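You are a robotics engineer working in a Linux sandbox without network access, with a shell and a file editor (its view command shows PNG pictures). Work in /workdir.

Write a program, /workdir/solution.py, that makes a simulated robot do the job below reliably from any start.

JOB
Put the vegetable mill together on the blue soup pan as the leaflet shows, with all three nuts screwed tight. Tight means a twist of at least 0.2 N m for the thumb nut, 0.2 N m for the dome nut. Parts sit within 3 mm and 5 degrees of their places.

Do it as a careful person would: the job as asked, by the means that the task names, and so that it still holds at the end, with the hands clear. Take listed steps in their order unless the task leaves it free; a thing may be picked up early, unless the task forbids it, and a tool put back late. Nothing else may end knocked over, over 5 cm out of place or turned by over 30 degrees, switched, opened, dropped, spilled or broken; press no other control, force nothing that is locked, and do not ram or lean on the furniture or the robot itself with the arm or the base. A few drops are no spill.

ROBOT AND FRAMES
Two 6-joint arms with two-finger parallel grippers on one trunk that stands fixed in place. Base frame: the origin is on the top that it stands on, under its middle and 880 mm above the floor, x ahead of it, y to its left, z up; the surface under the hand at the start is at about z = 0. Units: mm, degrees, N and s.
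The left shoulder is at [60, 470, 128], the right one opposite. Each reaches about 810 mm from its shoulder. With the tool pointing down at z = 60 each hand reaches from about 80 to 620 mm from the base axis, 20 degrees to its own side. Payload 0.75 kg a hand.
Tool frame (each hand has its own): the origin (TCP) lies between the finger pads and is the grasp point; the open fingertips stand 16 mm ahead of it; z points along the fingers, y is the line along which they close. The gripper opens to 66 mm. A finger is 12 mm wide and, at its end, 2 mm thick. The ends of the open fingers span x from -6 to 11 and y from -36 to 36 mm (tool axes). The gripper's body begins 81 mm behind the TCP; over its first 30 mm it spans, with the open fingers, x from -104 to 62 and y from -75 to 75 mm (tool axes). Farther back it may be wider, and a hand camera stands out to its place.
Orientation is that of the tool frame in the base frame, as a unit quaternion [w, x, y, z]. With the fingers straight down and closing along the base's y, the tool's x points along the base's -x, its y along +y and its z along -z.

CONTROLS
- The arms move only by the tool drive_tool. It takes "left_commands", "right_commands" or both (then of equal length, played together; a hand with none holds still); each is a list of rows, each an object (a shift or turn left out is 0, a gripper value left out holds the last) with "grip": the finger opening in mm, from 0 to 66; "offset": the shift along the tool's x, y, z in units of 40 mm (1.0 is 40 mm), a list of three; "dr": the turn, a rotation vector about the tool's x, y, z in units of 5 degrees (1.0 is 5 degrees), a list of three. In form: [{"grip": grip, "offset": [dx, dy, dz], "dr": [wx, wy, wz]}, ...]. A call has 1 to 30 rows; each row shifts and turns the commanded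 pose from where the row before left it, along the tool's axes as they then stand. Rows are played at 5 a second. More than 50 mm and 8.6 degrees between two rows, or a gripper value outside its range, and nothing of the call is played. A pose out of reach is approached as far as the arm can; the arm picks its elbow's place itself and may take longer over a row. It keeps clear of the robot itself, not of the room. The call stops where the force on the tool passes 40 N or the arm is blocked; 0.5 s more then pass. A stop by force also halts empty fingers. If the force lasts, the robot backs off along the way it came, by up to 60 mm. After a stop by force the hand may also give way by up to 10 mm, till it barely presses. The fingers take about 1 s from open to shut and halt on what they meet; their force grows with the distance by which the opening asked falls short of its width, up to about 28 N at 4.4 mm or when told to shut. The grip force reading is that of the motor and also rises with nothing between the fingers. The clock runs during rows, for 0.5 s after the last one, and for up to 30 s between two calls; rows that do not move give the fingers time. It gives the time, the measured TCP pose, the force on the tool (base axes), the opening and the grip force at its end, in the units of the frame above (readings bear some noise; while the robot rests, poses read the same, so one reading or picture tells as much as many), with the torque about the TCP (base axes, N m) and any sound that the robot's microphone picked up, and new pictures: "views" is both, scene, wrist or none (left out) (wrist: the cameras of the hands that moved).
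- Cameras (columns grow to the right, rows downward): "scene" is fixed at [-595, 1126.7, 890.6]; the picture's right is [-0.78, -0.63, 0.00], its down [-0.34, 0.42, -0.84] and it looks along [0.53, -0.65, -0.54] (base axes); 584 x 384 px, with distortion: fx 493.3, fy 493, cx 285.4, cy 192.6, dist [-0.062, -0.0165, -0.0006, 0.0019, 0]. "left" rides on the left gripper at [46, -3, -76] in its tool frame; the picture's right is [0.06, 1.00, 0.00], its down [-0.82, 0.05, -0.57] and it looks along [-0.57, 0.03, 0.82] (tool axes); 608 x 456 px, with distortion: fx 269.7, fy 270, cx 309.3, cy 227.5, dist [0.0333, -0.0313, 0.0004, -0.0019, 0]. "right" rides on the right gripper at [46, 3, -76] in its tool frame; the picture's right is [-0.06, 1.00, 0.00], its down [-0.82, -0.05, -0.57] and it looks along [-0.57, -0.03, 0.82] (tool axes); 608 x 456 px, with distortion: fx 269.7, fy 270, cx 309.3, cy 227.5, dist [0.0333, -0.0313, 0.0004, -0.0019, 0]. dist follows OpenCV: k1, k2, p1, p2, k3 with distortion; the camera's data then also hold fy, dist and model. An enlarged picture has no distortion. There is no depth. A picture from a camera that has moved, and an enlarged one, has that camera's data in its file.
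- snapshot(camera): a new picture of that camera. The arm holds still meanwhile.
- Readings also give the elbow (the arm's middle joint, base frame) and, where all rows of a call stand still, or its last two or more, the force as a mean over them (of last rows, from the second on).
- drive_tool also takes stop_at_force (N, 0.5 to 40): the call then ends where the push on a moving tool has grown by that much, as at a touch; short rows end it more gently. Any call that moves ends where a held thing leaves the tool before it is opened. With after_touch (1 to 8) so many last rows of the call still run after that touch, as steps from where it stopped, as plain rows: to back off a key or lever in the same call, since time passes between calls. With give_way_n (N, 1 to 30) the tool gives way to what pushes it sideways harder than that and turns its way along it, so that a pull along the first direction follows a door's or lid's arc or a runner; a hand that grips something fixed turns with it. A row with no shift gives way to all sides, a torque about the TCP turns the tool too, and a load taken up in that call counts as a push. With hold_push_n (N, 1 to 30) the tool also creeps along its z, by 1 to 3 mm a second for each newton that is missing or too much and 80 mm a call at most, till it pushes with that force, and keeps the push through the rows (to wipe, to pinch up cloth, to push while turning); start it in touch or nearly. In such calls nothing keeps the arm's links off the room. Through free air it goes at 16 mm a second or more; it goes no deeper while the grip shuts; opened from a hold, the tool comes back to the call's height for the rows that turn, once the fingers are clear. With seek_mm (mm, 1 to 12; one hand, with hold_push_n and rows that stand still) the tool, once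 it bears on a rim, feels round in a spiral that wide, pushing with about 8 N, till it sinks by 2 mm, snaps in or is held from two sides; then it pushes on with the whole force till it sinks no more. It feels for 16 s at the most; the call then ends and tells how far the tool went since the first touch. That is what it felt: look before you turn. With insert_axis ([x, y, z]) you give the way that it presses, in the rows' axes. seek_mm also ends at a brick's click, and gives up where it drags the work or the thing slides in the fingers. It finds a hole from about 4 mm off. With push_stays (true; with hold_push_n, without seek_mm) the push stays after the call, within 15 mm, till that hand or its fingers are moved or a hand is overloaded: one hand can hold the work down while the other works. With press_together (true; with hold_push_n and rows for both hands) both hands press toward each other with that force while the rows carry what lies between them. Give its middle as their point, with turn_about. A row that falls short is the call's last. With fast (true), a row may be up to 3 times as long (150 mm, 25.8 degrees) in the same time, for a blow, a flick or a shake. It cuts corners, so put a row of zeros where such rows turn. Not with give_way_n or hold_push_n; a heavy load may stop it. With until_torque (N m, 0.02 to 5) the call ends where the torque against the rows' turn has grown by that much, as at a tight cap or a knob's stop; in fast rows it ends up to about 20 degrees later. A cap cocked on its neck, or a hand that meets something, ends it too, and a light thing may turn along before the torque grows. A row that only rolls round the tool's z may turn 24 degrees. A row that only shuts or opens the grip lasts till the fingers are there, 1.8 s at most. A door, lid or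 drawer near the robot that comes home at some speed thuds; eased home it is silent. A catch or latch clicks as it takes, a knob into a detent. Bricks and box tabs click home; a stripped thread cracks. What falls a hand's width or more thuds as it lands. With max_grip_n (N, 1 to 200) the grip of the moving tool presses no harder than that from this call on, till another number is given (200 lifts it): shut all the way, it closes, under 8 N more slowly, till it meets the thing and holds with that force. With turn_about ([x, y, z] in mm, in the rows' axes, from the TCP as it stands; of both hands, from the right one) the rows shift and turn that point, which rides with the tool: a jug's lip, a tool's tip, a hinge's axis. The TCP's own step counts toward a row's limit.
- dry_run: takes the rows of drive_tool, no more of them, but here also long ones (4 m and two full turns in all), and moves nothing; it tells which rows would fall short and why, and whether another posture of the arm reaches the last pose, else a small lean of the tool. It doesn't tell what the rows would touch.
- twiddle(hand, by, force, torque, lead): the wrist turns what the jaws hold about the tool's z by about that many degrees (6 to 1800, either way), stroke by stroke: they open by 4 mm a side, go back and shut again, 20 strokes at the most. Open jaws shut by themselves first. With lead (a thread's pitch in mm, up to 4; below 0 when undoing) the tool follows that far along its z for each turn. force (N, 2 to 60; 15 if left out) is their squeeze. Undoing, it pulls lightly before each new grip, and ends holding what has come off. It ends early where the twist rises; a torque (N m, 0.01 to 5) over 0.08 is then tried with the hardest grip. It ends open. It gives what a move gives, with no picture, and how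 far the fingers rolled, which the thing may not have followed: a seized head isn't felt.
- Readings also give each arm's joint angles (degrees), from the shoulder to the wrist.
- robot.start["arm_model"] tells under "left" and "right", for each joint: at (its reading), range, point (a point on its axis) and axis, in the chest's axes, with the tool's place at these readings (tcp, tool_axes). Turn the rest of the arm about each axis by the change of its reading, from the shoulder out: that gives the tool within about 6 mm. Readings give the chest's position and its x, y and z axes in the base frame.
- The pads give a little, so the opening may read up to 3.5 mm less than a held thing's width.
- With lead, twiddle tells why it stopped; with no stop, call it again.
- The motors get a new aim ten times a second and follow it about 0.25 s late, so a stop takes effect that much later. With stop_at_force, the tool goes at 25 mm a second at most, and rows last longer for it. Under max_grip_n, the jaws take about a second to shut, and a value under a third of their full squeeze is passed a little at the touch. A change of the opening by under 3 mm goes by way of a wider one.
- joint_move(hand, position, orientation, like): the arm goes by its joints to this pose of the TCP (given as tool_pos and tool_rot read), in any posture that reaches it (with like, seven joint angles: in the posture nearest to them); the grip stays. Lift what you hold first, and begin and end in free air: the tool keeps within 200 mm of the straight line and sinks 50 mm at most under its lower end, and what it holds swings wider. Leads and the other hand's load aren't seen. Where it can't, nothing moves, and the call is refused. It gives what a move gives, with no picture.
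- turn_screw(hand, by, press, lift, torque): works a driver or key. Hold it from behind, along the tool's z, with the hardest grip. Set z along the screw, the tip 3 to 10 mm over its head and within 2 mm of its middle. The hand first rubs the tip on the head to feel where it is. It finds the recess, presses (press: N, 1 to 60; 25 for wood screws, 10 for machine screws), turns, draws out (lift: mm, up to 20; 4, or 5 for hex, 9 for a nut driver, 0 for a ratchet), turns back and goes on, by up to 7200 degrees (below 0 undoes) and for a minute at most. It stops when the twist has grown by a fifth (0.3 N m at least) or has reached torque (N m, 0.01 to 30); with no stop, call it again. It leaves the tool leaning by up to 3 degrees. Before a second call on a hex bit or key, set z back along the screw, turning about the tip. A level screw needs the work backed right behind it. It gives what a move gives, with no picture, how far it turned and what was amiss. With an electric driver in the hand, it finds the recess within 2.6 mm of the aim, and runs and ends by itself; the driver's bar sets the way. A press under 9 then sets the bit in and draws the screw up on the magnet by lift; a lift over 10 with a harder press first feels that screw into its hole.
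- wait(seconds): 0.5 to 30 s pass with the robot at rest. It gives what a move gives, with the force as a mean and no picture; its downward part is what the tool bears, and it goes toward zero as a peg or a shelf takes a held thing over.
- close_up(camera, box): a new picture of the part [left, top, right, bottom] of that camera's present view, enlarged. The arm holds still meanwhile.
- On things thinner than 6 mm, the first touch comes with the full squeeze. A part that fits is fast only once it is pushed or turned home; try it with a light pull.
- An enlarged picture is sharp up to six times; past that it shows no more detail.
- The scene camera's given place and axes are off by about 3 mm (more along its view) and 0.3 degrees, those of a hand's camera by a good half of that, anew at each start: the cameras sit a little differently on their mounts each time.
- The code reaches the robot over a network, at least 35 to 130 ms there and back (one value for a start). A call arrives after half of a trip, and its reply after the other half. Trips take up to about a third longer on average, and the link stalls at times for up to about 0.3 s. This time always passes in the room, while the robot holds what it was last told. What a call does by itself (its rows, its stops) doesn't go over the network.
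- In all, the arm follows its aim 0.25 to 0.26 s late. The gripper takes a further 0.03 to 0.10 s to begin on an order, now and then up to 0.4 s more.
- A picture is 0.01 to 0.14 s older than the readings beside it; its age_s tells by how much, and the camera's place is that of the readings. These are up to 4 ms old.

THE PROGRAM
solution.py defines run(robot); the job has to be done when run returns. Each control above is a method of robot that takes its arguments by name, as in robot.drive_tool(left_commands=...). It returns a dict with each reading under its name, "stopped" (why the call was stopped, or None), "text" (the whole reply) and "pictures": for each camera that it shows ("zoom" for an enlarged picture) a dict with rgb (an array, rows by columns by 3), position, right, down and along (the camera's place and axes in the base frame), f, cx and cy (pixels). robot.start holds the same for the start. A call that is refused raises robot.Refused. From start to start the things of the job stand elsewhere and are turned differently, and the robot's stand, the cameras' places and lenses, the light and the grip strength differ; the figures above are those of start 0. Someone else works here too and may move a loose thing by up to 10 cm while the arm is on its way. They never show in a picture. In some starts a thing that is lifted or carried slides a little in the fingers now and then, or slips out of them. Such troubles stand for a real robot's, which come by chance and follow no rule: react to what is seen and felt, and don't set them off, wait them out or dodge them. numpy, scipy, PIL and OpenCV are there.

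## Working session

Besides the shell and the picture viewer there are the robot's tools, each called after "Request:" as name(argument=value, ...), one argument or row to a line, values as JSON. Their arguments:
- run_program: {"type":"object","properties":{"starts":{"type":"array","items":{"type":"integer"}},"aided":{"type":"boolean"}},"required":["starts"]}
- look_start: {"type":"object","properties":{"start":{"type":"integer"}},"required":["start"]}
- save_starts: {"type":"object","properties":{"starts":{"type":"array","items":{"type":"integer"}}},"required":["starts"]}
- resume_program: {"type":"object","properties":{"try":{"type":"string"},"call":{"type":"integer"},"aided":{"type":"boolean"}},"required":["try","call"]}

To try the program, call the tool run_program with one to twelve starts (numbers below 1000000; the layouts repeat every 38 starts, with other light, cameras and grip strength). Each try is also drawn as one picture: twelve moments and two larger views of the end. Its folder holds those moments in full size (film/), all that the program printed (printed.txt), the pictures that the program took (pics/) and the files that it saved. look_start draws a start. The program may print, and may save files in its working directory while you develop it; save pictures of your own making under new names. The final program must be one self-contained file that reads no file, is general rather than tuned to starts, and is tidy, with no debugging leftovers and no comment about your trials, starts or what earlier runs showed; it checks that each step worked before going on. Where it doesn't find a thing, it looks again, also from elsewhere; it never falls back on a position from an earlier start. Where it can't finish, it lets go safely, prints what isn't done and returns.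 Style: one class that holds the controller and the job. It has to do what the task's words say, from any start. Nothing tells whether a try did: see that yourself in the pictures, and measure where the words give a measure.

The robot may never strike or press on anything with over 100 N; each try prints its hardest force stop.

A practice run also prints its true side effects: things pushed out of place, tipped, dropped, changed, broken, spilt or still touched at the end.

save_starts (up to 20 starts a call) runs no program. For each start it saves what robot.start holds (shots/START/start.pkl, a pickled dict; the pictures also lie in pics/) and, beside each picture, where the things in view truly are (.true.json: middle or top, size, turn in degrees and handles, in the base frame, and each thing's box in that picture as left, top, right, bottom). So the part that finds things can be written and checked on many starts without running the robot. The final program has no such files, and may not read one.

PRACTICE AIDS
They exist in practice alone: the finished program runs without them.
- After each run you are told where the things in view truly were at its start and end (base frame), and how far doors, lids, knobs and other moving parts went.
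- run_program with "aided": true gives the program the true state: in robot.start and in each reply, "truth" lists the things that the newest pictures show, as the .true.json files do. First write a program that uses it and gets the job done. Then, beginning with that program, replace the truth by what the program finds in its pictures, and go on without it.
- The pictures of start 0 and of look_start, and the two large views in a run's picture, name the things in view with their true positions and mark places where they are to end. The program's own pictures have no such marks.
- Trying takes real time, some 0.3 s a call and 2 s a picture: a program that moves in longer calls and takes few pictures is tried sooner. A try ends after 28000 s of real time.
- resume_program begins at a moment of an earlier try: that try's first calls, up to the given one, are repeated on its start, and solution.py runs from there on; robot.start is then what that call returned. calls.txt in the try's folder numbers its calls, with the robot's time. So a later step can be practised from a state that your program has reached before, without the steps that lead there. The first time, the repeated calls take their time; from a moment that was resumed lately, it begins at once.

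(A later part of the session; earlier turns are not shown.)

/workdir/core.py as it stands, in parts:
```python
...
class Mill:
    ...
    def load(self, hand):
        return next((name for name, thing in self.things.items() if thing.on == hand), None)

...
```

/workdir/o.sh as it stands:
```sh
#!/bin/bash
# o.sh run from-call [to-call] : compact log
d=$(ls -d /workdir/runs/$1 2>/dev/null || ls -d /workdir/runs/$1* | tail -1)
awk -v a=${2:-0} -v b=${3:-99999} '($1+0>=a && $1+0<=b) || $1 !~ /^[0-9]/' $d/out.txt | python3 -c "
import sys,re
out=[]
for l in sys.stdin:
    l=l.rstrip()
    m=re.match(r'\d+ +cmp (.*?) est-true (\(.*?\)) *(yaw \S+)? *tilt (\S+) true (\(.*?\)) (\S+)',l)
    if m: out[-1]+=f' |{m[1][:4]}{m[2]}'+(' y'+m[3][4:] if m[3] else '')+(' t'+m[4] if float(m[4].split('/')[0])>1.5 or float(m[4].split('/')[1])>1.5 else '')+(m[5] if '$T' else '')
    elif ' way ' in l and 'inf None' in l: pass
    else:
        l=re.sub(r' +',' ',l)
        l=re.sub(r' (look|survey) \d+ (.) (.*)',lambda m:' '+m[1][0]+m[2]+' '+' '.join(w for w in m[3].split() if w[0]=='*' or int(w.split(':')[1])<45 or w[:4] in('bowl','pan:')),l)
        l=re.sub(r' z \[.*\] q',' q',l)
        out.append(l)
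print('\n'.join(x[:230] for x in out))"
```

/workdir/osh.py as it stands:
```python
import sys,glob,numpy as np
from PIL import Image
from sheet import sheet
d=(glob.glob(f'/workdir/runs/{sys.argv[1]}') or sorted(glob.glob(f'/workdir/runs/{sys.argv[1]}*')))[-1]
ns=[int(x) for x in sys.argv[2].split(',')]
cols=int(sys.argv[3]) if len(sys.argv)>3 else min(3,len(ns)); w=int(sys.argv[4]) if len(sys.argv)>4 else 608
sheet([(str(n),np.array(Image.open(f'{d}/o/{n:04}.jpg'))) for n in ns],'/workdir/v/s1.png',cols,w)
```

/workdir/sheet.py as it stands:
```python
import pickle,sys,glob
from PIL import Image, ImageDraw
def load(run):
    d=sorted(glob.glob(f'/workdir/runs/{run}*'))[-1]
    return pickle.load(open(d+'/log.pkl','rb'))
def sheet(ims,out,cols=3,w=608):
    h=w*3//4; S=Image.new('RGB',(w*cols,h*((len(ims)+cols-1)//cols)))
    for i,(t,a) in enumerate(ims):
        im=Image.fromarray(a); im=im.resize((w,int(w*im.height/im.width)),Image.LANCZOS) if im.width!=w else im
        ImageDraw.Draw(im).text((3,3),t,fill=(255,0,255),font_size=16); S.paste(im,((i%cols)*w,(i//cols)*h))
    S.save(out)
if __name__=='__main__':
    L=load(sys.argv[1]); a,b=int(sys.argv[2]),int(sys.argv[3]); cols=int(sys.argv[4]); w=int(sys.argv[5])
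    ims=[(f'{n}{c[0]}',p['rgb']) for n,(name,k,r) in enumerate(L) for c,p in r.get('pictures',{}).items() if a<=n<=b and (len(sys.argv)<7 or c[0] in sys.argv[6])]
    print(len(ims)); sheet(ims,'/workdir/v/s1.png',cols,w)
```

```bash
cd /workdir; ./o.sh 047_start68 223 300 | cut -c1-260; echo ======; ./o.sh 047_start47 229 403 | cut -c1-220
```

```text
223 ll bowl:78 *spri:72 |spri(9.3 1.2 0.4)
223 seated spring True (0.4 -1.3 -0.0 -0.9 -0.6 -3.5)
223 STEP install bar try 0 clock 274 cpu 47
223 way bar 0.1 right (0 0 12) lean 0 (90 -90 0)
223 way bar 3.4 left (0 0 16) lean 0 (318 172 147)
223 way bar 0.1 right (0 0 12) lean 0 (120 60 0)
223 way bar 3.1 left (0 0 16) lean 0 (318 172 147)
223 way bar 0.2 right (0 0 12) lean 0 (120 -60 0)
223 way bar 3.1 left (0 0 16) lean 0 (318 172 147)
223 way bar 0.3 right (0 0 12) lean 0 (90 -90 0)
224 route l (180 400 326) q (-32 -38 103 -0 115 -31) 0.1s
225 route r (318 -131 84) q (53 18 94 -1 71 54) 0.1s
227 lr *bar:74 |bar(7.8 0.3 0.3) y-0
229 lr *bar:68 |bar(7.8 0.2 0.3) y-0
231 lr *bar:68 |bar(7.8 0.2 0.3) y-0
232 settle 0 (0.1 -0.0 0.2 0.1 0.1 0.2)
233 closed bar 25.2
235 lr *bar:72 |bar(7.7 0.6 -0.5) y-0
235 INHAND bar (0.0 -0.2 0.3 0.2 -0.2 -0.2)
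235 route r (120 60 46) q (84 41 62 -1 79 -7) 0.2s
237 lr *bar:84 |bar(5.6 0.8 1.7) y0
238 settle 1 (1.5 -0.8 -1.0 0.0 0.1 -0.0)
239 lr *bar:80 |bar(6.3 0.7 0.3) y-0
241 settle 2 (0.1 1.5 0.7 0.1 -0.3 0.1)
246 SINK (-0.1 0.1 8.5 0.1 0.1 -0.0) 12.6/0 11.3/2 8.5/3 8.5/13
247 lr *bar:77 |bar(5.8 0.9 -0.2) y-0
251 lr *bar:84 |bar(5.6 1.0 -1.0) y-0 t2.0/0
251 way bar 2.7 left (4 -0 15) lean 30 (318 172 147)
252 route r (180 -400 326) q (32 -38 104 -0 115 32) 0.0s
253 route l (122 90 57) q (-78 0 130 -21 22 31) 0.2s
255 ll *bar:79 |bar(5.9 1.6 -0.4) y0 t2.7/0
257 ll *bar:79 |bar(5.9 1.4 -0.0) y0 t2.4/0
259 ll *bar:77 |bar(5.8 1.6 0.4) y0 t2.1/0
264 TEXT left joints allow a turn about the tool's z of: [130.0, -220.0] | stops so far: 1, the hardest at 55 N | stopped in row 1 (left hand): the force on the tool passed its limit at 55 N (the readings are from after the stop);
264 TROUBLE stopped in row 1 (left hand): the force on the tool passed its limit at 55 N (the readings are from after the stop); the commanded pose is now the measured one @ ['install', 'pick', 'pick', 'reach', 'settle', 'settle',
267 STEP install bar try 1 clock 332 cpu 51
267 way bar 1.7 left (2 -0 14) lean 15 (317 171 147)
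268 route l (122 77 63) q (-80 7 116 -7 43 16) 0.0s
270 ll *bar:81 |bar(5.9 1.5 0.3) y0 t2.1/0
272 ll *bar:79 |bar(5.8 1.5 0.4) y0 t2.0/0
274 ll *bar:81 |bar(5.8 1.5 0.5) y0 t1.9/0
278 TEXT left joints allow a turn about the tool's z of: [160.0, -190.0] | stops so far: 2, the hardest at 55 N | stopped in row 1 (left hand): the force on the tool passed its limit at 47 N (the readings are from after the stop);
278 TROUBLE stopped in row 1 (left hand): the force on the tool passed its limit at 47 N (the readings are from after the stop); the commanded pose is now the measured one @ ['install', 'pick', 'pick', 'reach', 'settle', 'settle',
281 STEP install bar try 2 clock 343 cpu 52
281 way bar 1.2 left (-2 0 14) lean 15 (317 172 147)
282 route l (122 46 63) q (-83 29 81 0 85 9) 0.0s
284 ll *bar:79 |bar(5.8 1.4 0.3) y0 t2.0/0
286 ll *bar:82 |bar(5.8 1.4 0.2) y0 t2.0/0
288 ll *bar:80 |bar(5.8 1.4 0.2) y0 t2.0/0
294 TEXT left joints allow a turn about the tool's z of: [60.0, -180.0] | stops so far: 3, the hardest at 55 N | stopped in row 1 (left hand): the force on the tool passed its limit at 40 N (the readings are from after the stop); 
294 TROUBLE stopped in row 1 (left hand): the force on the tool passed its limit at 40 N (the readings are from after the stop); the commanded pose is now the measured one @ ['install', 'pick', 'pick', 'reach', 'settle', 'settle',
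297 STEP install bar try 3 clock 357 cpu 52
297 way bar 2.2 left (2 -0 14) lean 15 (317 172 147)
298 route l (122 77 62) q (-80 7 116 -7 43 16) 0.0s
300 ll *bar:79 |bar(5.8 1.5 0.1) y0 t2.0/0
 bowl (0.0 -0.4 0.1 -0.0 0.1 0.9)
 disc (-0.4 0.3 0.2 0.2 -0.4 0.6)
 paddle (0.5 -0.4 0.1 -0.3 -0.8 -0.3)
 spring (0.4 -1.3 -0.0 -0.9 -0.6 -3.5)
======
229 ll bowl:75 *spri:64 |spri(5.8 -5.1 0.7)
229 seated spring True (0.2 1.5 -0.1 0.3 -0.2 -5.9)
229 STEP install bar try 0 clock 275 cpu 49
229 way bar 0.0 right (0 0 12) lean 0 (150 60 0)
229 way bar 1.7 left (-4 0 15) lean 30 (356 141 147)
229 way bar 0.4 right (0 0 12) lean 0 (150 60 0)
229 way bar 1.7 left (4 0 15) lean 30 (356 141 147)
229 way bar 0.6 right (0 0 12) lean 0 (150 30 0)
230 route l (180 400 326) q (-29 -38 103 -4 116 -33) 0.1s
231 route r (362 -189 84) q (43 16 97 1 68 46) 0.1s
233 lr *bar:74 |bar(3.4 -7.0 0.5) y-1
235 lr *bar:71 |bar(3.4 -6.9 0.6) y-1
237 lr *bar:68 |bar(3.4 -6.9 0.6) y-1
241 settle 3 (-0.6 -0.1 0.6 -0.2 0.2 0.2)
242 closed bar 24.8
244 lr *bar:70 |bar(3.5 -5.7 0.9) y-1
244 INHAND bar (0.6 -0.0 -1.1 0.1 -0.3 -0.2)
244 route r (150 59 48) q (80 43 59 1 80 -8) 0.2s
247 lr *bar:84 |bar(2.9 -4.2 0.6) y-1
249 settle 2 (-0.5 -0.1 -0.2 -0.4 0.3 0.2)
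250 lr *bar:81 |bar(3.3 -3.6 0.7) y-1
251 settle 1 (0.7 0.2 -2.0 0.3 -0.1 0.3)
256 SINK (-0.7 -1.4 7.4 -0.2 0.1 0.2) 14.8/-1 12.5/2 7.4/6 7.4/13
257 lr *bar:81 |bar(3.2 -3.7 0.1) y-1
261 lr *bar:82 |bar(2.7 -3.6 -1.6) y-1 t2.5/0
261 way bar 1.7 left (-4 0 15) lean 30 (356 141 147)
262 route r (180 -400 326) q (32 -37 104 2 114 33) 0.0s
263 route l (152 28 56) q (-78 46 57 -1 109 8) 0.1s
265 ll *bar:71 |bar(3.7 -3.6 -1.3) y-1
267 ll *bar:83 |bar(3.7 -3.6 -1.3) y-1
269 ll *bar:80 |bar(3.7 -3.7 -1.4) y-1
277 settle 7 (0.8 0.3 3.1 -0.1 -0.3 0.1)
279 TEXT left joints allow a turn about the tool's z of: [160.0, -180.0] | stops so far: 1, the hardest at 42 N | stopped in row 1 (left hand): the force on the tool passed its limit at 42 N (the readings are from after 
279 TROUBLE stopped in row 1 (left hand): the force on the tool passed its limit at 42 N (the readings are from after the stop); the commanded pose is now the measured one @ ['install', 'pick', 'pick', 'sink', 'sink', 'g
282 STEP install bar try 1 clock 339 cpu 53
282 way bar 2.4 left (-4 0 15) lean 30 (355 141 147)
283 route l (152 29 57) q (-78 44 59 0 108 7) 0.0s
285 ll *bar:81 |bar(3.8 -3.5 -1.2) y-1
287 ll *bar:82 |bar(3.8 -3.5 -1.3) y-1 t1.6/0
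289 ll *bar:80 |bar(3.8 -3.6 -1.3) y-1 t1.6/0
297 TEXT left joints allow a turn about the tool's z of: [160.0, -180.0] | stops so far: 2, the hardest at 42 N | stopped in row 1 (left hand): the force on the tool passed its limit at 40 N (the readings are from after 
297 TROUBLE stopped in row 1 (left hand): the force on the tool passed its limit at 40 N (the readings are from after the stop); the commanded pose is now the measured one @ ['install', 'pick', 'pick', 'reach', 'settle',
300 STEP install bar try 2 clock 353 cpu 53
300 way bar 3.1 left (-4 0 15) lean 30 (355 141 147)
301 route l (152 29 57) q (-78 44 59 0 107 7) 0.0s
303 ll *bar:79 |bar(3.8 -3.6 -1.3) y-1 t1.7/0
305 ll *bar:85 |bar(3.8 -3.6 -1.3) y-1 t1.7/0
307 ll *bar:81 |bar(3.8 -3.6 -1.3) y-1 t1.7/0
315 settle 7 (1.1 0.7 3.0 0.0 -0.2 -0.3)
317 TEXT left joints allow a turn about the tool's z of: [160.0, -180.0] | stops so far: 3, the hardest at 44 N | stopped in row 1 (left hand): the force on the tool passed its limit at 44 N (the readings are from after 
317 TROUBLE stopped in row 1 (left hand): the force on the tool passed its limit at 44 N (the readings are from after the stop); the commanded pose is now the measured one @ ['install', 'pick', 'pick', 'sink', 'sink', 'g
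320 STEP install bar try 3 clock 368 cpu 53
320 way bar 3.1 left (4 -0 15) lean 30 (355 141 147)
321 route l (153 88 57) q (-70 1 130 -31 24 38) 0.0s
323 ll *bar:80 |bar(3.9 -3.4 -0.9) y-1 t1.6/0
325 ll *bar:76 |bar(3.9 -3.2 -0.5) y-1
327 ll *bar:73 |bar(4.0 -2.9 -0.2) y-1
331 TEXT left joints allow a turn about the tool's z of: [130.0, -220.0] | stops so far: 4, the hardest at 48 N | stopped in row 1 (left hand): the force on the tool passed its limit at 48 N (the readings are from after 
331 TROUBLE stopped in row 1 (left hand): the force on the tool passed its limit at 48 N (the readings are from after the stop); the commanded pose is now the measured one @ ['install', 'pick', 'pick', 'reach', 'settle',
334 STEP install bar try 4 clock 383 cpu 54
334 way bar 3.4 left (-4 0 15) lean 30 (355 141 147)
335 route l (152 30 58) q (-78 44 59 0 107 7) 0.0s
337 ll *bar:75 |bar(3.9 -2.9 -0.2) y-1
339 ll *bar:83 |bar(3.9 -2.9 -0.3) y-1
341 ll *bar:81 |bar(3.9 -2.9 -0.3) y-1
349 settle 7 (0.3 0.0 2.6 -0.1 -0.1 0.1)
352 SINK (0.4 -0.2 2.5 0.2 -0.1 0.4) 2.6/27 2.5/29
353 closed bar 25.0
355 ll *bar:85 |bar(3.2 -3.2 3.7) y-0 t5.6/3
355 INHAND bar (1.6 0.4 -1.5 2.2 -0.5 0.3)
355 route l (350 141 226) q (-57 1 94 21 69 115) 0.1s
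357 ll *bowl:96 *bar:88 |bar(3.2 -3.3 -0.4) y-1 t2.4/4 |bowl(5.8 -5.6 0.4) y0
358 settle 1 (1.9 0.9 0.4 -0.2 0.0 -0.3)
360 ll *bowl:96 *bar:84
360 ll *bar:85 *bowl:71 |bar(3.0 -4.1 0.9) y-0 t1.4/2 |bowl(5.3 -5.7 0.4) y0
363 settle 3 (-0.5 -0.4 0.4 0.1 -0.1 -0.2)
372 SINK (-0.8 0.8 21.0 0.5 -0.0 -0.1) 34.0/3 31.4/-1 30.2/3 27.9/3 23.0/2 21.3/5 21.4/8 21.0/13
373 ll bowl:86 *bar:83 |bar(2.7 -4.0 2.0) y-1
373 TROUBLE the bar does not go home @ ['install', 'place']
374 STEP install bar try 5 clock 422 cpu 56
374 seated bar False (-1.3 1.7 48.2 0.8 0.8 0.5)
374 way bar 0.2 left (-6 0 16) lean 28 (354 141 147)
374 route l (348 141 225) q (-57 2 92 21 71 116) 0.0s
376 ll *bowl:91 *bar:85 |bar(3.5 -3.3 3.4) y-0 t1.0/2 |bowl(4.8 -5.7 0.4) y0
377 settle 1 (0.7 -0.6 2.2 -0.2 -0.1 -0.4)
379 ll *bowl:94 *bar:84
379 ll *bar:87 *bowl:64 |bar(2.7 -4.0 2.2) y-0 |bowl(4.6 -5.7 0.3) y0
382 settle 3 (-0.1 -0.7 0.7 -0.1 0.2 0.0)
398 SINK (1.7 0.7 1.0 0.2 -0.0 -0.0) 16.9/3 14.1/5 11.4/5 9.7/6 9.0/6 8.0/7 4.7/6 3.1/8 3.0/14
399 ll bowl:86 *bar:85 |bar(3.3 -4.3 1.3) y-0
403 ll bowl:75 *bar:73 |bar(3.5 -4.3 -0.1) y-0
403 seated bar True (0.1 -0.4 -0.4 0.0 -0.2 -0.2)
403 STEP fasten nut 1 try 0 clock 443 cpu 56
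403 way nut 1 0.8 left (-1 2 23) lean 15 (246 147 155)
 bowl (0.4 0.3 0.2 0.2 0.1 0.3)
 disc (1.1 -0.1 -0.1 0.1 -0.3 1.7)
 paddle (-0.1 0.7 -0.6 0.2 2.0 -1.5)
 spring (0.8 1.0 -0.1 0.3 -0.4 -5.9)
 bar (-0.3 -0.6 -0.2 -1.5 -0.2 0.1)
 nut 1 (-0.0 -0.3 -0.4 -0.2 0.6 4.4)
 nut 2 (-0.2 0.5 -0.3 0.9 0.0 5.3)
 crank (-2.3 0.5 0.6 -0.3 -0.6 0.8)
 dome (-0.1 1.4 0.3 -0.4 -1.2 7.3)
```

```bash
cd /workdir; cat t_mv.py; python3 t_mv.py 047_start68 255 266; grep -n "bar" src/b_shapes.py; cat runs/047_start68/printed.txt | tail -20
```

```text
from rp import *
d=rundir(sys.argv[1]); a,b=int(sys.argv[2]),int(sys.argv[3]); f=open(d+'/cmd.pkl','rb')
while True:
    try: hand,n,cmd,q,lag,path,load_,c0,q1,felt,c1=pickle.load(f)
    except EOFError: break
    if a<=n<=b: print(n+1,hand[0],'from',F(forward(hand,q)[:3,3]),'to',F(forward(hand,q1)[:3,3]),'cmd-at',F(forward(hand,path[-1])[:3,3]-forward(hand,q1)[:3,3]),'q',F(deg(q1),0),'lag',F(deg(lag),2),'felt',F(deg(felt),1))
256 l from (107.6 90.0 53.5) to (115.9 76.1 33.5) cmd-at (0.7 -2.7 -3.8) q (-78 6 130 -27 17 36) lag (0.15 1.00 0.09 -0.16 -0.03 0.15) felt (0.1 0.7 -0.4 -0.0 -0.3 -0.0)
258 l from (115.6 77.4 33.3) to (114.8 65.2 22.1) cmd-at (-1.6 -1.3 -4.3) q (-79 9 129 -32 15 41) lag (0.15 1.00 -0.52 -0.16 -0.27 0.15) felt (-0.1 0.7 -0.3 -0.1 0.2 -0.1)
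260 l from (114.3 66.7 21.9) to (114.6 63.3 21.3) cmd-at (-2.9 -1.4 -9.5) q (-79 9 128 -32 15 41) lag (-0.10 1.00 -0.52 -0.15 -0.19 0.10) felt (-0.1 1.0 -0.3 -0.1 0.3 0.1)
261 l from (114.6 63.3 21.3) to (114.4 63.0 21.0) cmd-at (-5.4 7.3 -19.4) q (-79 9 128 -32 14 41) lag (-0.15 1.00 -0.52 -0.16 -0.28 -0.15) felt (-0.1 1.0 0.5 -0.2 0.1 0.1)
262 l from (114.4 63.0 21.0) to (114.0 63.1 21.1) cmd-at (-8.0 10.4 -25.0) q (-79 9 128 -33 14 43) lag (-0.15 1.00 0.40 0.16 -0.28 0.15) felt (-0.1 1.0 0.5 -0.2 0.3 -0.1)
263 l from (114.0 63.1 21.1) to (114.2 62.6 21.2) cmd-at (-7.9 7.3 -26.3) q (-79 9 128 -30 14 39) lag (-0.15 1.00 0.36 -0.16 0.28 -0.15) felt (-0.1 1.0 0.5 -0.2 0.3 -0.1)
266 l from (114.5 62.7 21.4) to (116.3 85.5 64.5) cmd-at (1.5 0.7 6.2) q (-78 -0 131 -23 21 33) lag (-0.13 1.00 0.20 -0.00 0.08 0.15) felt (0.1 -1.0 0.2 0.0 0.3 0.0)
152:    'bar': shape([oblong(-122, 122, -12.9, 12.9, z, 40, 5, 7) for z in (7.7, .3)] + [ring(6.1, 8, 24)]
Setback: stopped in row 1 (left hand): the force on the tool passed its limit at 55 N (the readings are from after the stop); the commanded pose is now the measured one.
Setback: stopped in row 1 (left hand): the force on the tool passed its limit at 47 N (the readings are from after the stop); the commanded pose is now the measured one.
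Setback: stopped in row 1 (left hand): the force on the tool passed its limit at 40 N (the readings are from after the stop); the commanded pose is now the measured one.
Setback: stopped in row 1 (left hand): the force on the tool passed its limit at 48 N (the readings are from after the stop); the commanded pose is now the measured one.
Setback: stopped in row 1 (left hand): the force on the tool passed its limit at 48 N (the readings are from after the stop); the commanded pose is now the measured one.
Setback: stopped in row 1 (left hand): the force on the tool passed its limit at 42 N (the readings are from after the stop); the commanded pose is now the measured one.
```

```bash
cd /workdir; ./o.sh 047_start61 598 672 | cut -c1-240; python3 osh.py 047_start61 $(awk '$2=="look" && $1>=620 && $1<=669 {printf "%s,",$3}' runs/047_start61/out.txt | sed 's/,$//') 4 400 2>&1 | tail -2
```

```text
598 STEP fit_crank try 0 clock 800 cpu 73
599 route l (158 224 310) q (-70 -14 89 2 106 -126) 0.0s
602 ll *bowl:90 pan:70 *padd:51 boar:0
602 ll *bowl:102 *padd:60 |bowl(2.7 15.1 0.2) y1 |padd(2.5 14.0 -0.5) y-48 t3.4/0
603 route l (296 159 291) q (-55 10 65 1 106 -131) 0.0s
606 ll *bowl:90 *padd:74
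606 ll *bowl:96 *padd:62 |bowl(2.7 15.1 0.2) y1 |padd(4.8 15.3 -0.8) y-82 t2.7/0
606 way crank 0.1 right (17 0 19) lean 0 (120 -60 0)
606 way crank 1.3 left (17 0 19) lean 0 (359 187 158)
606 way crank 0.1 right (17 0 19) lean 0 (120 -60 0)
606 way crank 1.2 left (17 0 19) lean 0 (359 187 158)
606 way crank 0.1 right (17 0 19) lean 0 (120 -90 0)
607 route l (180 400 326) q (-35 -36 102 0 114 -34) 0.0s
608 route r (63 -168 69) q (89 -4 127 0 60 -66) 0.0s
611 lr *cran:81 |cran(6.7 8.9 -0.3) y1
613 lr *cran:79 |cran(6.8 9.0 -0.2) y1
615 lr *cran:80 |cran(6.8 9.0 -0.2) y1
616 settle 0 (-0.3 -0.2 -0.1 -0.4 -0.3 -0.1)
617 closed crank 19.6
619 lr *cran:71 |cran(5.9 10.1 0.4) y1
619 INHAND crank (-2.4 -0.2 1.0 0.6 0.8 0.9)
619 route r (111 -77 52) q (81 13 107 2 63 21) 0.0s
621 lr *cran:76 |cran(5.9 12.9 1.4) y1
623 settle 2 (-0.3 -0.2 -1.3 -0.2 0.0 -0.1)
624 lr *cran:77 |cran(5.9 12.7 0.8) y1
626 settle 2 (-0.4 -1.1 -0.8 -0.3 -0.0 0.0)
632 SINK (-0.4 0.8 6.1 0.2 0.2 0.0) 11.5/2 8.4/2 6.5/9 6.2/13 6.1/15
633 lr *cran:82 |cran(5.8 12.3 0.1) y1
637 lr *cran:84 |cran(5.4 12.4 0.2) y1
637 way crank 1.2 left (17 0 19) lean 0 (359 187 158)
638 route r (180 -400 326) q (26 -38 103 1 118 25) 0.0s
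639 route l (110 -75 69) q (-85 47 47 0 87 36) 0.0s
641 ll *cran:69 |cran(5.0 11.8 0.2) y1
643 ll *cran:74 |cran(5.0 11.7 0.2) y1
645 ll *cran:77 |cran(5.0 11.7 0.2) y1
649 settle 3 (0.2 -0.3 0.9 0.1 -0.1 -0.1)
650 closed crank 19.6
652 ll *cran:71 |cran(5.0 10.5 0.9) y0
652 INHAND crank (-1.3 -0.2 -1.6 0.3 -0.3 0.5)
652 route l (340 188 228) q (-48 8 80 3 91 136) 0.0s
654 ll bowl:97 *cran:61 *padd:67 |cran(3.2 14.0 5.0) y1 t3.8/4 |padd(4.5 15.0 -0.3) y-82 t2.7/0
655 settle 1 (1.1 1.2 1.9 -0.1 -0.1 0.3)
657 ll bowl:93 *cran:62 *padd:63
657 ll *cran:83 *padd:65 |cran(3.6 14.4 3.8) y0 t4.5/3 |padd(4.6 14.5 -0.6) y-83 t6.0/0
659 settle 2 (0.7 0.5 -0.7 -0.1 0.1 0.1)
665 SINK (-1.1 -0.1 17.4 0.2 -0.1 0.1) 23.4/5 22.4/9 20.4/8 20.6/3 17.5/10
666 ll bowl:96 *cran:31 |cran(6.7 15.8 18.6) y1 t6.1/18
666 TROUBLE the crank is not where it was @ ['fit_crank', 'install', 'place', 'expect']
667 STEP fit_crank try 1 clock 878 cpu 80
667 seated crank False (-1.0 -4.8 40.3 -0.8 -0.5 0.1)
667 way crank 1.5 left (19 -0 20) lean 2 (356 180 158)
667 route l (336 180 227) q (-50 10 77 5 94 134) 0.0s
669 ll bowl:99 *cran:39 *padd:73 |cran(7.2 15.1 18.4) y1 t6.0/17 |padd(3.8 13.5 -0.3) y-80 t5.9/0
669 TROUBLE the crank is not where it was @ ['fit_crank', 'install', 'place', 'expect']
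669 STEP fit_crank try 2 clock 879 cpu 81
669 seated crank False (-1.8 -3.9 50.5 0.3 0.4 -3.3)
669 way crank 1.3 left (19 -0 20) lean 2 (356 180 158)
669 route l (336 178 228) q (-50 11 76 4 95 131) 0.0s
671 ll bowl:97 *cran:36 *padd:76 |cran(7.1 15.2 17.9) y1 t5.7/17 |padd(3.6 13.5 -0.2) y-79 t6.0/0
671 TROUBLE the crank is not where it was @ ['fit_crank', 'install', 'place', 'expect']
671 STEP fit_crank try 3 clock 880 cpu 81
671 seated crank False (-3.8 -2.8 48.7 0.2 -0.2 -1.5)
671 way crank 1.2 left (19 -0 20) lean 2 (356 180 158)
671 route l (337 178 228) q (-50 11 76 5 95 129) 0.0s
 bowl (1.0 1.9 0.0 -0.0 -0.1 -0.1)
 disc (-0.8 -0.3 0.1 0.1 -0.0 3.8)
 paddle (-1.5 -0.3 -0.0 -3.7 4.4 -0.1)
 spring (-0.4 -0.8 0.0 -0.4 0.5 2.7)
 bar (0.8 0.3 -0.6 0.2 -0.2 0.1)
 nut 1 (0.0 0.0 -0.2 -0.2 -0.2 6.1)
 nut 2 (-0.1 0.0 -0.6 0.1 -0.8 4.7)
```

View /workdir/v/s1.png

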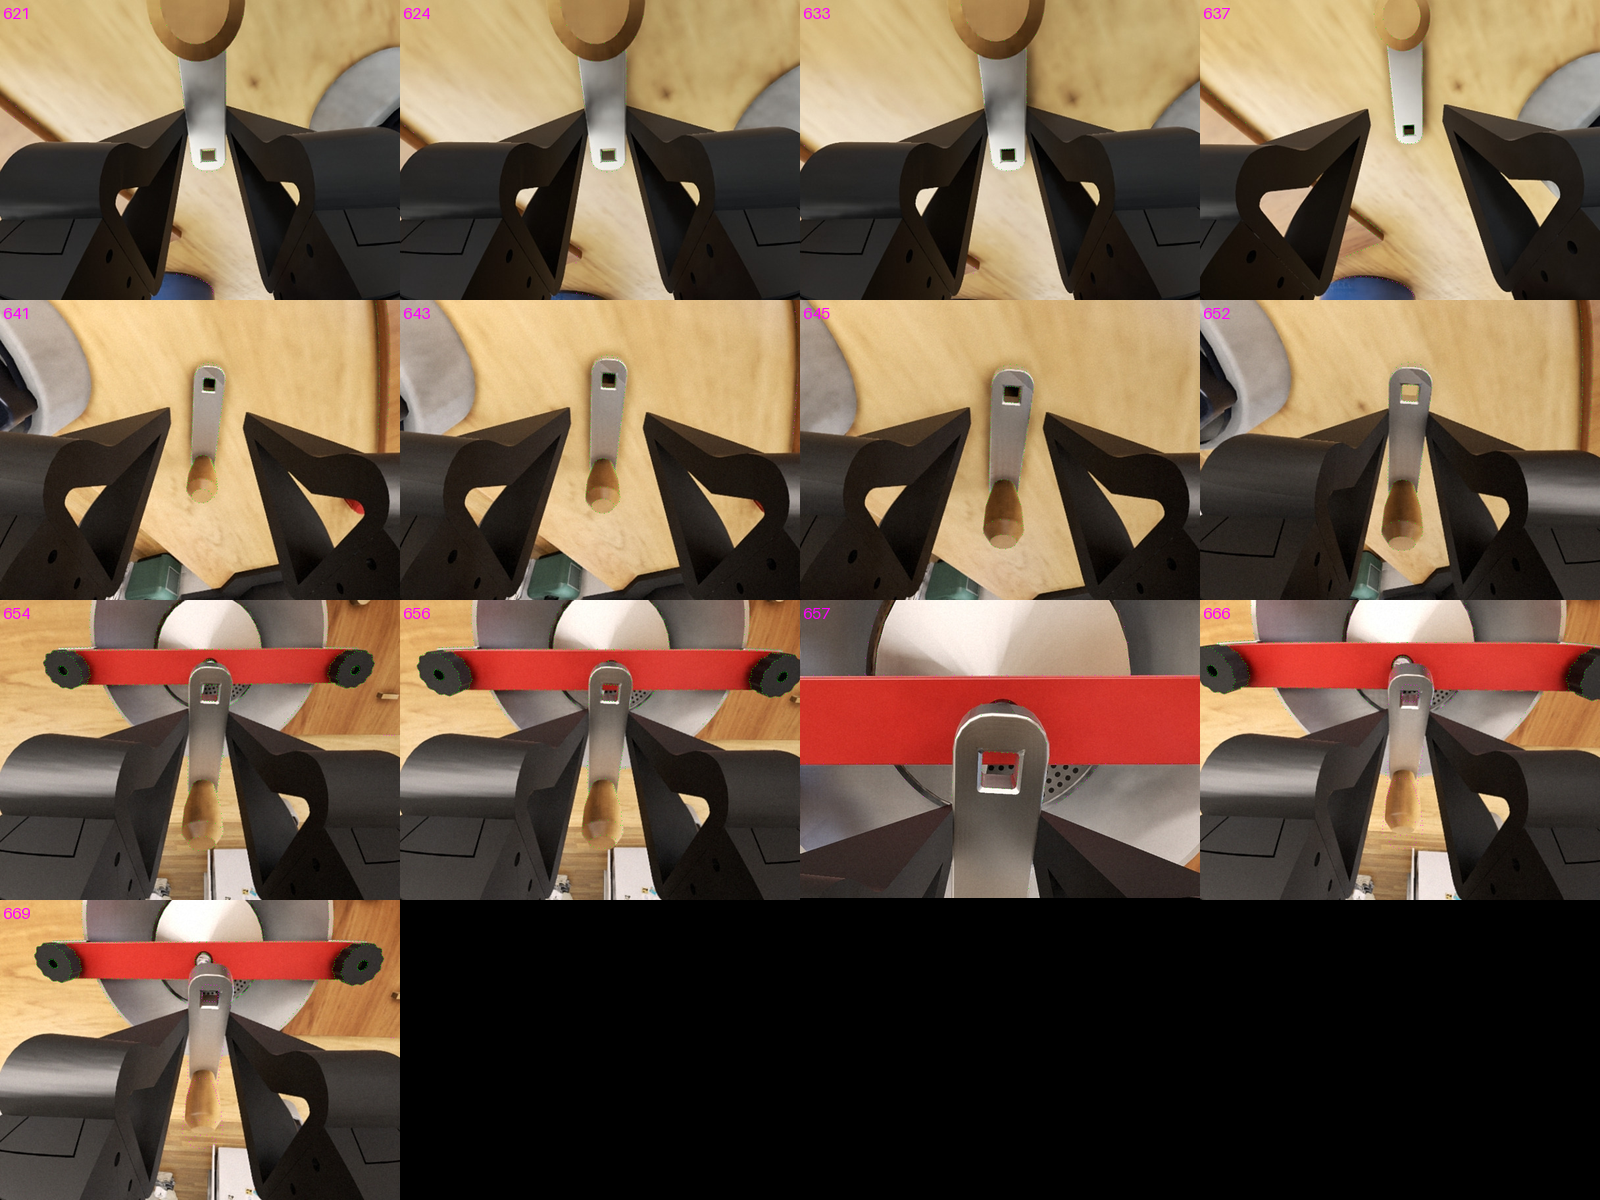

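```bash
cd /workdir; ./o.sh 047_start71 479 545 | cut -c1-240; cat rp.py
```

```text
479 STEP fit_crank try 0 clock 632 cpu 56
480 route l (166 295 248) q (-63 -24 110 7 102 -152) 0.0s
483 ll *padd:87 *bowl:86
483 ll *bowl:99 *padd:80 |bowl(-0.6 -4.9 0.4) y-0 |padd(-0.9 -4.8 -0.4) y-1
484 route l (279 332 276) q (-31 -23 104 1 91 -161) 0.0s
487 ll *padd:78 *bowl:80
487 ll *bowl:86 *padd:87 |bowl(-1.0 -5.0 0.4) y-0 |padd(-1.3 -4.8 -0.4) y-1
487 way crank 1.8 left (22 0 21) lean 30 (359 320 158)
488 route l (250 -43 74) q (-80 38 68 35 71 91) 0.1s
491 ll *cran:79 |cran(-4.3 -6.0 0.4) y-1
493 ll *cran:73 |cran(-4.3 -6.0 0.4) y-1
495 ll *cran:73 |cran(-4.4 -6.0 0.5) y-1
499 settle 3 (-0.3 -1.0 0.1 -0.0 0.5 -0.2)
500 closed crank 19.4
502 ll *cran:69 |cran(-4.6 -4.8 0.6) y-0
502 INHAND crank (0.4 0.1 -2.7 -0.2 0.7 -0.2)
502 route l (346 304 233) q (-48 -4 99 32 92 79) 0.1s
504 ll bowl:87 *cran:61 *padd:94 |cran(-0.7 -5.1 0.2) y-1 |padd(-1.3 -5.0 -0.4) y-1
505 settle 1 (0.2 1.9 0.3 -0.4 0.1 0.2)
507 ll bowl:82 *cran:63 *padd:96
507 ll *cran:84 *padd:96 |cran(-1.7 -4.9 -0.2) y0 |padd(-1.2 -5.2 -0.4) y-1
509 settle 2 (-0.5 -0.5 -0.1 -0.1 -0.0 -0.3)
519 SINK (-0.7 -1.8 6.0 -0.1 -0.2 -0.0) 21.1/0 19.3/3 16.9/2 13.1/1 11.0/2 7.7/7 6.8/6 6.2/10 6.1/13
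520 ll bowl:82 *cran:59 |cran(0.9 -2.2 13.6) y-1 t8.4/13
520 TROUBLE the crank does not go home @ ['fit_crank', 'install', 'place']
521 STEP fit_crank try 1 clock 682 cpu 61
521 seated crank False (-1.6 -1.7 39.2 -1.8 8.0 0.2)
521 way crank 0.1 left (19 -0 26) lean 21 (359 320 158)
521 route l (347 306 235) q (-43 -6 98 24 89 84) 0.0s
523 ll bowl:88 *cran:64 *padd:95 |cran(-0.9 -3.6 4.0) y-1 t2.0/5 |padd(-1.4 -5.1 0.6) y0
524 settle 1 (0.1 -0.6 -0.3 -0.1 0.3 -0.1)
526 ll bowl:89 *cran:62 *padd:95
526 ll *cran:85 *padd:95 |cran(-1.4 -4.3 3.5) y-0 t4.1/3 |padd(-1.4 -5.5 0.6) y-0
527 settle 1 (0.1 -0.5 0.8 -0.2 0.3 0.2)
539 SINK (-0.3 0.2 -0.1 0.2 -0.4 0.1) 16.4/3 13.8/1 12.6/1 10.5/3 7.7/1 6.3/0 5.2/1 2.9/2 0.0/6
540 ll bowl:83 *cran:67 |cran(-1.1 -5.9 0.8) y-0 t3.6/4
544 ll bowl:82 *cran:72 |cran(1.1 -3.9 9.5) y-1 t6.1/7
544 seated crank True (-1.8 0.1 1.3 1.4 4.8 -0.0)
544 STEP fasten dome try 0 clock 700 cpu 62
544 way dome 1.6 left (-2 -4 24) lean 30 (357 318 169)
545 route l (200 253 67) q (-76 1 128 30 72 44) 0.1s
 bowl (1.2 0.6 0.1 0.0 0.0 0.4)
 disc (0.1 0.0 -0.2 -0.1 -0.1 -2.5)
 paddle (-1.1 0.6 -0.5 -0.2 1.6 -2.4)
 spring (-0.8 -2.2 0.1 -0.1 -0.2 -1.7)
 bar (1.0 -0.3 -0.2 -2.3 -0.3 -0.0)
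 nut 1 (0.1 -0.3 -0.2 -0.1 0.2 -0.3)
 nut 2 (0.1 -0.0 -0.4 -0.1 -0.2 -4.9)
 crank (-1.0 -0.4 0.6 0.6 -0.4 4.0)
 dome (-0.4 0.3 0.9 -0.4 -1.1 -5.6)
"""offline replay of one look: m=load(run,n) ; m.again()"""
import os; os.environ['OMP_NUM_THREADS']='1'
import sys,glob,pickle,build
exec(build.source()); OPT={}
exec(open('/workdir/harness.py').read()); cv2.setNumThreads(1)
class Replay:
    class Refused(Exception): pass
    def __init__(s,d,n): s.d,s.n=d,n
    def get(s,n):
        f=f'{s.d}/r/p{n}.pkl'
        if not os.path.exists(f): return None
        c,k,P,t=pickle.load(open(f,'rb')); return c,k,{'pictures':{c:{**p,'rgb':cv2.imdecode(p['rgb'],1)} for c,p in P.items()},**({'truth':t} if t else {})}
    def snapshot(s,camera): s.now=s.get(s.n)[2]; return s.now
    def close_up(s,camera,box):
        n=s.n+1
        while (g:=s.get(n)) and g[0]=='close_up':
            if np.abs(np.array(g[1]['box'])-box).max()<20: return g[2]
            n+=1
        p=s.now['pictures'][camera]; v=view_of(p,camera,66); k=608/(box[2]-box[0]); K=np.r_[np.c_[np.diag(v.focal),v.centre],[[0,0,1]]]
        c=(v.centre-box[:2]+.5)*k-.5; N=np.array([[p['f']*k,0,c[0]],[0,p['f']*k,c[1]],[0,0,1]])
        m=cv2.initUndistortRectifyMap(K,np.array(v.lens,float),None,N,(608,456),cv2.CV_32FC1)
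        q={x:p[x] for x in('position','right','down','along')}; q.update(rgb=cv2.remap(p['rgb'],*m,cv2.INTER_CUBIC),f=p['f']*k,cx=c[0],cy=c[1]); return {'pictures':{'zoom':q}}
def rundir(run): return f'/workdir/runs/{run}' if os.path.isdir(f'/workdir/runs/{run}') else sorted(glob.glob(f'/workdir/runs/{run}*'))[-1]
def marks(run): return sorted(int(os.path.basename(f)[:-4])+1 for f in glob.glob(rundir(run)+'/r/[0-9]*.pkl'))
def load(run,n,cls=None):
    d=rundir(run); cls=cls or Dev; m=cls.__new__(cls); m.__dict__.update(pickle.load(open(f'{d}/r/{n-1}.pkl','rb')))
    os.makedirs('/tmp/rp/o',exist_ok=True); os.makedirs('/tmp/rp/r',exist_ok=True); os.chdir('/tmp/rp'); m.robot=Replay(d,n); m.out=sys.stdout; m.bad=[]; m.t0=0
    m.again=lambda: getattr(m,m.job[0])(*m.job[1],**m.job[2]); m.mark=lambda *a:None
    return m
class Loud(Dev):
    def fit(s,view,name,least=10):
        P,J=s.sighting(view.hand,name); sd=np.sqrt(np.diag(J@s.covariance@J.T)); q=Dev.fit(s,view,name,least)
        print('      fit',name,'%.2f'%q,'sd',G6(sd),'moved',G6(gap(P,s.sighting(view.hand,name)[0]))); return q
    def agreement(s,view,name):
        a=Dev.agreement(s,view,name); print('      agree',name,'%.2f'%a); return a
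if __name__=='__main__':
    for n in sys.argv[2].split(','):
        print(load(sys.argv[1],int(n),Loud if len(sys.argv)>3 else Dev).again())
```

```bash
cd /workdir; grep "cmp paddle" runs/047_start61/out.txt | cut -c1-120; cat > /tmp/py.py <<'E'
import sys,pickle,glob,os
d='/workdir/runs/'+sys.argv[1]; name=sys.argv[2]; last=None
for n in sorted(int(os.path.basename(f)[1:-4]) for f in glob.glob(d+'/r/p*.pkl')):
    t=pickle.load(open(f'{d}/r/p{n}.pkl','rb'))[3] or []
    for x in t:
        if name in x['name']:
            v=(x['yaw'],x['tilt'],[round(c) for c in x['centre']])
            if v!=last: print(n,v,end='; '); last=v
E
python3 /tmp/py.py 047_start61 paddle; echo; for r in runs/047*; do echo $r $(awk '/STEP fit_crank/{f=1} f&&/cmp paddle/{print $1,$(NF-7),$(NF-5); c++; if(c==2) exit}' $r/out.txt); done
```

```text
27      cmp paddle est-true (0.3 20.4 -0.4) yaw 2 tilt 1.4/0 true (432 -30 12) 90.0
121      cmp paddle est-true (5.7 17.2 0.7) yaw 1 tilt 0.2/0 true (432 -30 12) 90.0
123      cmp paddle est-true (6.0 17.3 1.1) yaw 1 tilt 0.1/0 true (432 -30 12) 90.0
125      cmp paddle est-true (6.2 17.2 1.1) yaw 1 tilt 0.1/0 true (432 -30 12) 90.0
135      cmp paddle est-true (5.0 14.2 1.8) yaw 1 tilt 0.4/1 true (426 -22 44) 90.0
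138      cmp paddle est-true (3.2 11.3 2.3) yaw 1 tilt 3.0/3 true (358 170 163) -94.0
140      cmp paddle est-true (3.5 13.8 -0.3) yaw 0 tilt 0.7/1 true (358 169 126) -100.0
142      cmp paddle est-true (2.2 14.3 0.3) yaw 0 tilt 0.4/1 true (359 169 101) -101.0
152      cmp paddle est-true (2.0 14.7 -0.7) yaw 1 tilt 0.1/0 true (359 169 81) -101.0
156      cmp paddle est-true (1.3 13.6 -0.0) yaw 1 tilt 0.3/0 true (359 170 81) -101.0
202      cmp paddle est-true (2.0 14.5 0.1) yaw 1 tilt 0.2/0 true (359 170 81) -101.0
206      cmp paddle est-true (2.3 14.3 0.1) yaw 1 tilt 0.2/0 true (359 170 81) -101.0
602      cmp paddle est-true (2.5 14.0 -0.5) yaw -48 tilt 3.4/0 true (358 172 81) -100.0
606      cmp paddle est-true (4.8 15.3 -0.8) yaw -82 tilt 2.7/0 true (358 172 81) -100.0
654      cmp paddle est-true (4.5 15.0 -0.3) yaw -82 tilt 2.7/0 true (358 172 81) -100.0
657      cmp paddle est-true (4.6 14.5 -0.6) yaw -83 tilt 6.0/0 true (358 172 81) -100.0
669      cmp paddle est-true (3.8 13.5 -0.3) yaw -80 tilt 5.9/0 true (358 172 81) -100.0
671      cmp paddle est-true (3.6 13.5 -0.2) yaw -79 tilt 6.0/0 true (358 172 81) -100.0
673      cmp paddle est-true (3.6 13.4 -0.1) yaw -78 tilt 6.1/0 true (358 172 81) -100.0
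675      cmp paddle est-true (3.5 13.3 -0.0) yaw -77 tilt 6.2/0 true (358 172 81) -100.0
677      cmp paddle est-true (3.5 13.3 0.1) yaw -77 tilt 5.8/0 true (358 172 81) -100.0
679      cmp paddle est-true (3.5 13.4 0.2) yaw -76 tilt 5.8/0 true (358 172 81) -100.0
6 (90.0, 0, [432, -30, 62]); 135 (90.0, 1, [426, -22, 95]); 138 (-94.0, 3, [358, 170, 216]); 140 (-100.0, 1, [358, 169, 176]); 142 (-101.0, 1, [359, 169, 152]); 152 (-101.0, 0, [359, 169, 131]); 156 (-101.0, 0, [359, 170, 131]); 243 (-100.0, 0, [358, 169, 131]); 336 (-100.0, 1, [359, 170, 131]); 370 (-100.0, 1, [359, 169, 131]); 392 (-99.0, 0, [357, 169, 131]); 400 (-100.0, 0, [359, 168, 131]); 409 (-100.0, 0, [360, 168, 131]); 421 (-101.0, 0, [361, 169, 131]); 437 (-101.0, 0, [361, 170, 131]); 444 (-102.0, 0, [360, 171, 131]); 461 (-103.0, 0, [360, 171, 131]); 533 (-103.0, 0, [359, 172, 131]); 541 (-102.0, 0, [360, 171, 131]); 548 (-101.0, 0, [360, 172, 131]); 555 (-102.0, 0, [359, 172, 131]); 563 (-102.0, 0, [359, 171, 131]); 571 (-101.0, 0, [360, 172, 131]); 578 (-100.0, 0, [359, 172, 131]); 595 (-100.0, 0, [358, 172, 131]); 666 (-100.0, 1, [358, 172, 131]); 669 (-100.0, 0, [358, 172, 131]); 
runs/047_start41
runs/047_start42 551 0 0.2/0 555 0 0.2/0
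runs/047_start46 509 -1 0.2/0 513 -1 0.1/0
runs/047_start47 664 -1 0.8/0 668 -1 0.6/0
runs/047_start51 555 -0 0.2/0 559 -0 0.2/0
runs/047_start54 541 0 1.1/0 545 0 1.1/0
runs/047_start61 602 -48 3.4/0 606 -82 2.7/0
runs/047_start64 672 -1 0.2/0 676 -1 0.2/0
runs/047_start68
runs/047_start71 483 -1 0.1/0 487 -1 0.1/0
runs/047_start75
runs/047_start95 482 0 0.8/1 486 -0 0.8/1
```

```bash
cd /workdir; python3 osh.py 047_start61 601,602,605,606 2 700; sed -n '/^SHAPES/,$p' src/b_shapes.py
```

```text
SHAPES = {
    'pan': shape(
        [ring(87.8, 85, 120), ring(82.7, 85, 120), ring(83.4, 6, 60)],
        [post(83.2, 10, 86.7, 75, 14)] + [((s * 108.8, -15, 68.6), 4.2, (s * 108.8, 15, 68.6), 4.2, 12) for s in BOTH]
        + [((s * 90, t * 23, 67.7), 4.2, (s * 106, t * 20, 67.6), 4.2, 6) for s in BOTH for t in BOTH],
        lathe((0, 3), (80.2, 3), (83, 83.5), (87.2, 83.5), (82.2, 0)),
        filling=[ring(85, z, 60) for z in (30, 58)]),
    'bowl': shape(
        [ring(98.1, 70, 120), ring(94.8, 70, 120), ring(49.8, 2.9, 80), ring(61.1, 11.9, 60), ring(92.2, 14.7, 80)]
        + [oblong(x, x + 30, -13.9, 13.9, 74.1, 10, 10) for x in (93, -123)]
        + [ring(2.2, 94, 6, s * STUD) for s in BOTH] + [oblong(-11, 11, -184.4, -113, z, 4, 16, 5) for z in (72.6, 61)],
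        [post(2.8, 77, 2.8, 92, 6, s * STUD) for s in BOTH],
        lathe((50.3, 0), (50.3, 2.6), (61.4, 2.6), (61.6, 11.6), (95.1, 69.7), (97.6, 69.7), (64.1, 14.4), (91.7, 14.4))
        + [skin for s in BOTH for skin in lathe((2.6, 73), (2.6, 92), x=s * STUD)],
        [box(x, x + 30, -13.9, 13.9, 70, 74.1) for x in (93, -123)] + [box(-11, 11, -184.4, -113, 61, 72.6)],
        [ring(61 + .587 * (z - 12), z, 60) for z in (26, 41, 56)]),
    'board': shape([oblong(-137.5, 137.5, -125, 125, z, 40, 40, 4) for z in (9, 0)],
                   blocks=[box(-137.3, 137.3, -124.8, 124.8, 0, 8.8)]),
    'leaflet': shape(
        [oblong(-210, 210, 2, 308, 0, 40, 30) @ np.kron(np.eye(2), PAGE.T)],
        blocks=[hull([PAGE @ (x, y, z) for x in (-209, 209) for y in (1, 296) for z in (-.5, -3)])],
        filling=[line((x, -9, -15), (x, 162, 281), 17) for x in range(-210, 211, 20)]
        + [line((x, 0, 0), (x, 193, 0), 12) for x in (-210, 210)]),
    'disc': shape([ring(60, 3, 100), ring(11.1, 18, 30), ring(4.2, 18, 20)], [post(11.1, 4, 11.1, 17, 6)],
                  lathe((59.5, 0), (59.5, 2.5), (10.8, 2.5), (10.8, 17.5), (0, 17.5))),
    'paddle': shape(
        [ring(10.8, 25.5, 24), ring(5.5, 78.4, 16), ring(2.1, 100.5, 6), ring(56, 3.6, 70, span=(-90, -360), rise=20.8),
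         line((0, -12, 22), (0, -56, 3.2), 36), line((12, 0, 24.2), (56, 0, 24.4), 36), oblong(-3.7, 3.7, -3.7, 3.7, 89, 5, 5)]
        + [line((s * 3.7, t * 3.7, 79.5), (s * 3.7, t * 3.7, 89), 4) for s in BOTH for t in BOTH],
        [post(5.5, 27.5, 5.5, 78.4, 16), post(2.9, 90, 2.9, 98, 5)],
        lathe((10.5, 25.2), (5.2, 25.2), (5.2, 78.1), (0, 78.1), (2.5, 89), (2.5, 99), (0, 99)),
        [box(-3.7, 3.7, -3.7, 3.7, 70, 89)]
        + [hull([rz(rad(-90 - angle)) @ point for angle in range(first, first + 46, 15)
                 for point in ((12, 0, 20), (55, 0, 2 + .077 * angle))]) for first in range(0, 270, 45)],
        [ring(30, 22, 16), ring(4, 0, 4)]),
    'spring': shape([ring(radius, z, count, rise=4.75) for radius, z, count in ((8.35, 35.25, 36), (6.95, 35.25, 30), (8.4, 0, 48))],
                    [post(8.8, 3, 8.8, 36, 10)], lathe((8, 3), (8, 34))),
    'bar': shape([oblong(-122, 122, -12.9, 12.9, z, 40, 5, 7) for z in (7.7, .3)] + [ring(6.1, 8, 24)]
                 + [ring(3.6, 8, 16, s * STUD) for s in BOTH], blocks=[box(-122, 122, -12.9, 12.9, .5, 7.5)]),
    'nut': shape([ring(13, z, 48, flute=.45) for z in (16, 5.1)] + [ring(3.1, 16, 16)],
                 skins=lathe((12.5, 5.1), (12.5, 15.7), (0, 15.7))),
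    'crank': shape(
        [oblong(-4, 4, -4, 4, 11.1, 5, 5), ring(7.8, 11.1, 12, KNOB), ring(11.4, 44.2, 16, KNOB), ring(7.1, 50, 14, KNOB)]
        + [line((0, s * 10.5, z), (KNOB, s * 10.5, z), 20) for s in BOTH for z in (11.1, 0)]
        + [ring(10.5, z, 10, x, span) for z in (11.1, 0) for x, span in ((-1.8, (90, 270)), (68, (-90, 90)))],
        [post(7.8, 11.1, 11.4, 30, 8, KNOB), post(11.4, 30, 11.4, 44.2, 4, KNOB)],
        lathe((7.5, 11.1), (11.1, 30), (11.1, 44.2), (6.8, 49.7), (0, 49.7), x=KNOB)
        + [skin for x in (-1.8, 68) for skin in lathe((10.1, 0), (10.1, 10.8), (0, 10.8), x=x)],
        [box(0, KNOB, -10.5, 10.5, 0, 11.1)]),
    'dome': shape([ring(12.5, .4, 48, flute=.4), ring(12.4, 13.5, 36), ring(11, 17.3, 36)], [post(12.8, 2, 12.8, 12, 5)],
                  lathe((12, .4), (12, 12.5), (10.7, 17), (0, 17)), filling=[ring(4, 20, 4)]),
}
SHAPES['nut 1'] = SHAPES['nut 2'] = SHAPES.pop('nut')
```

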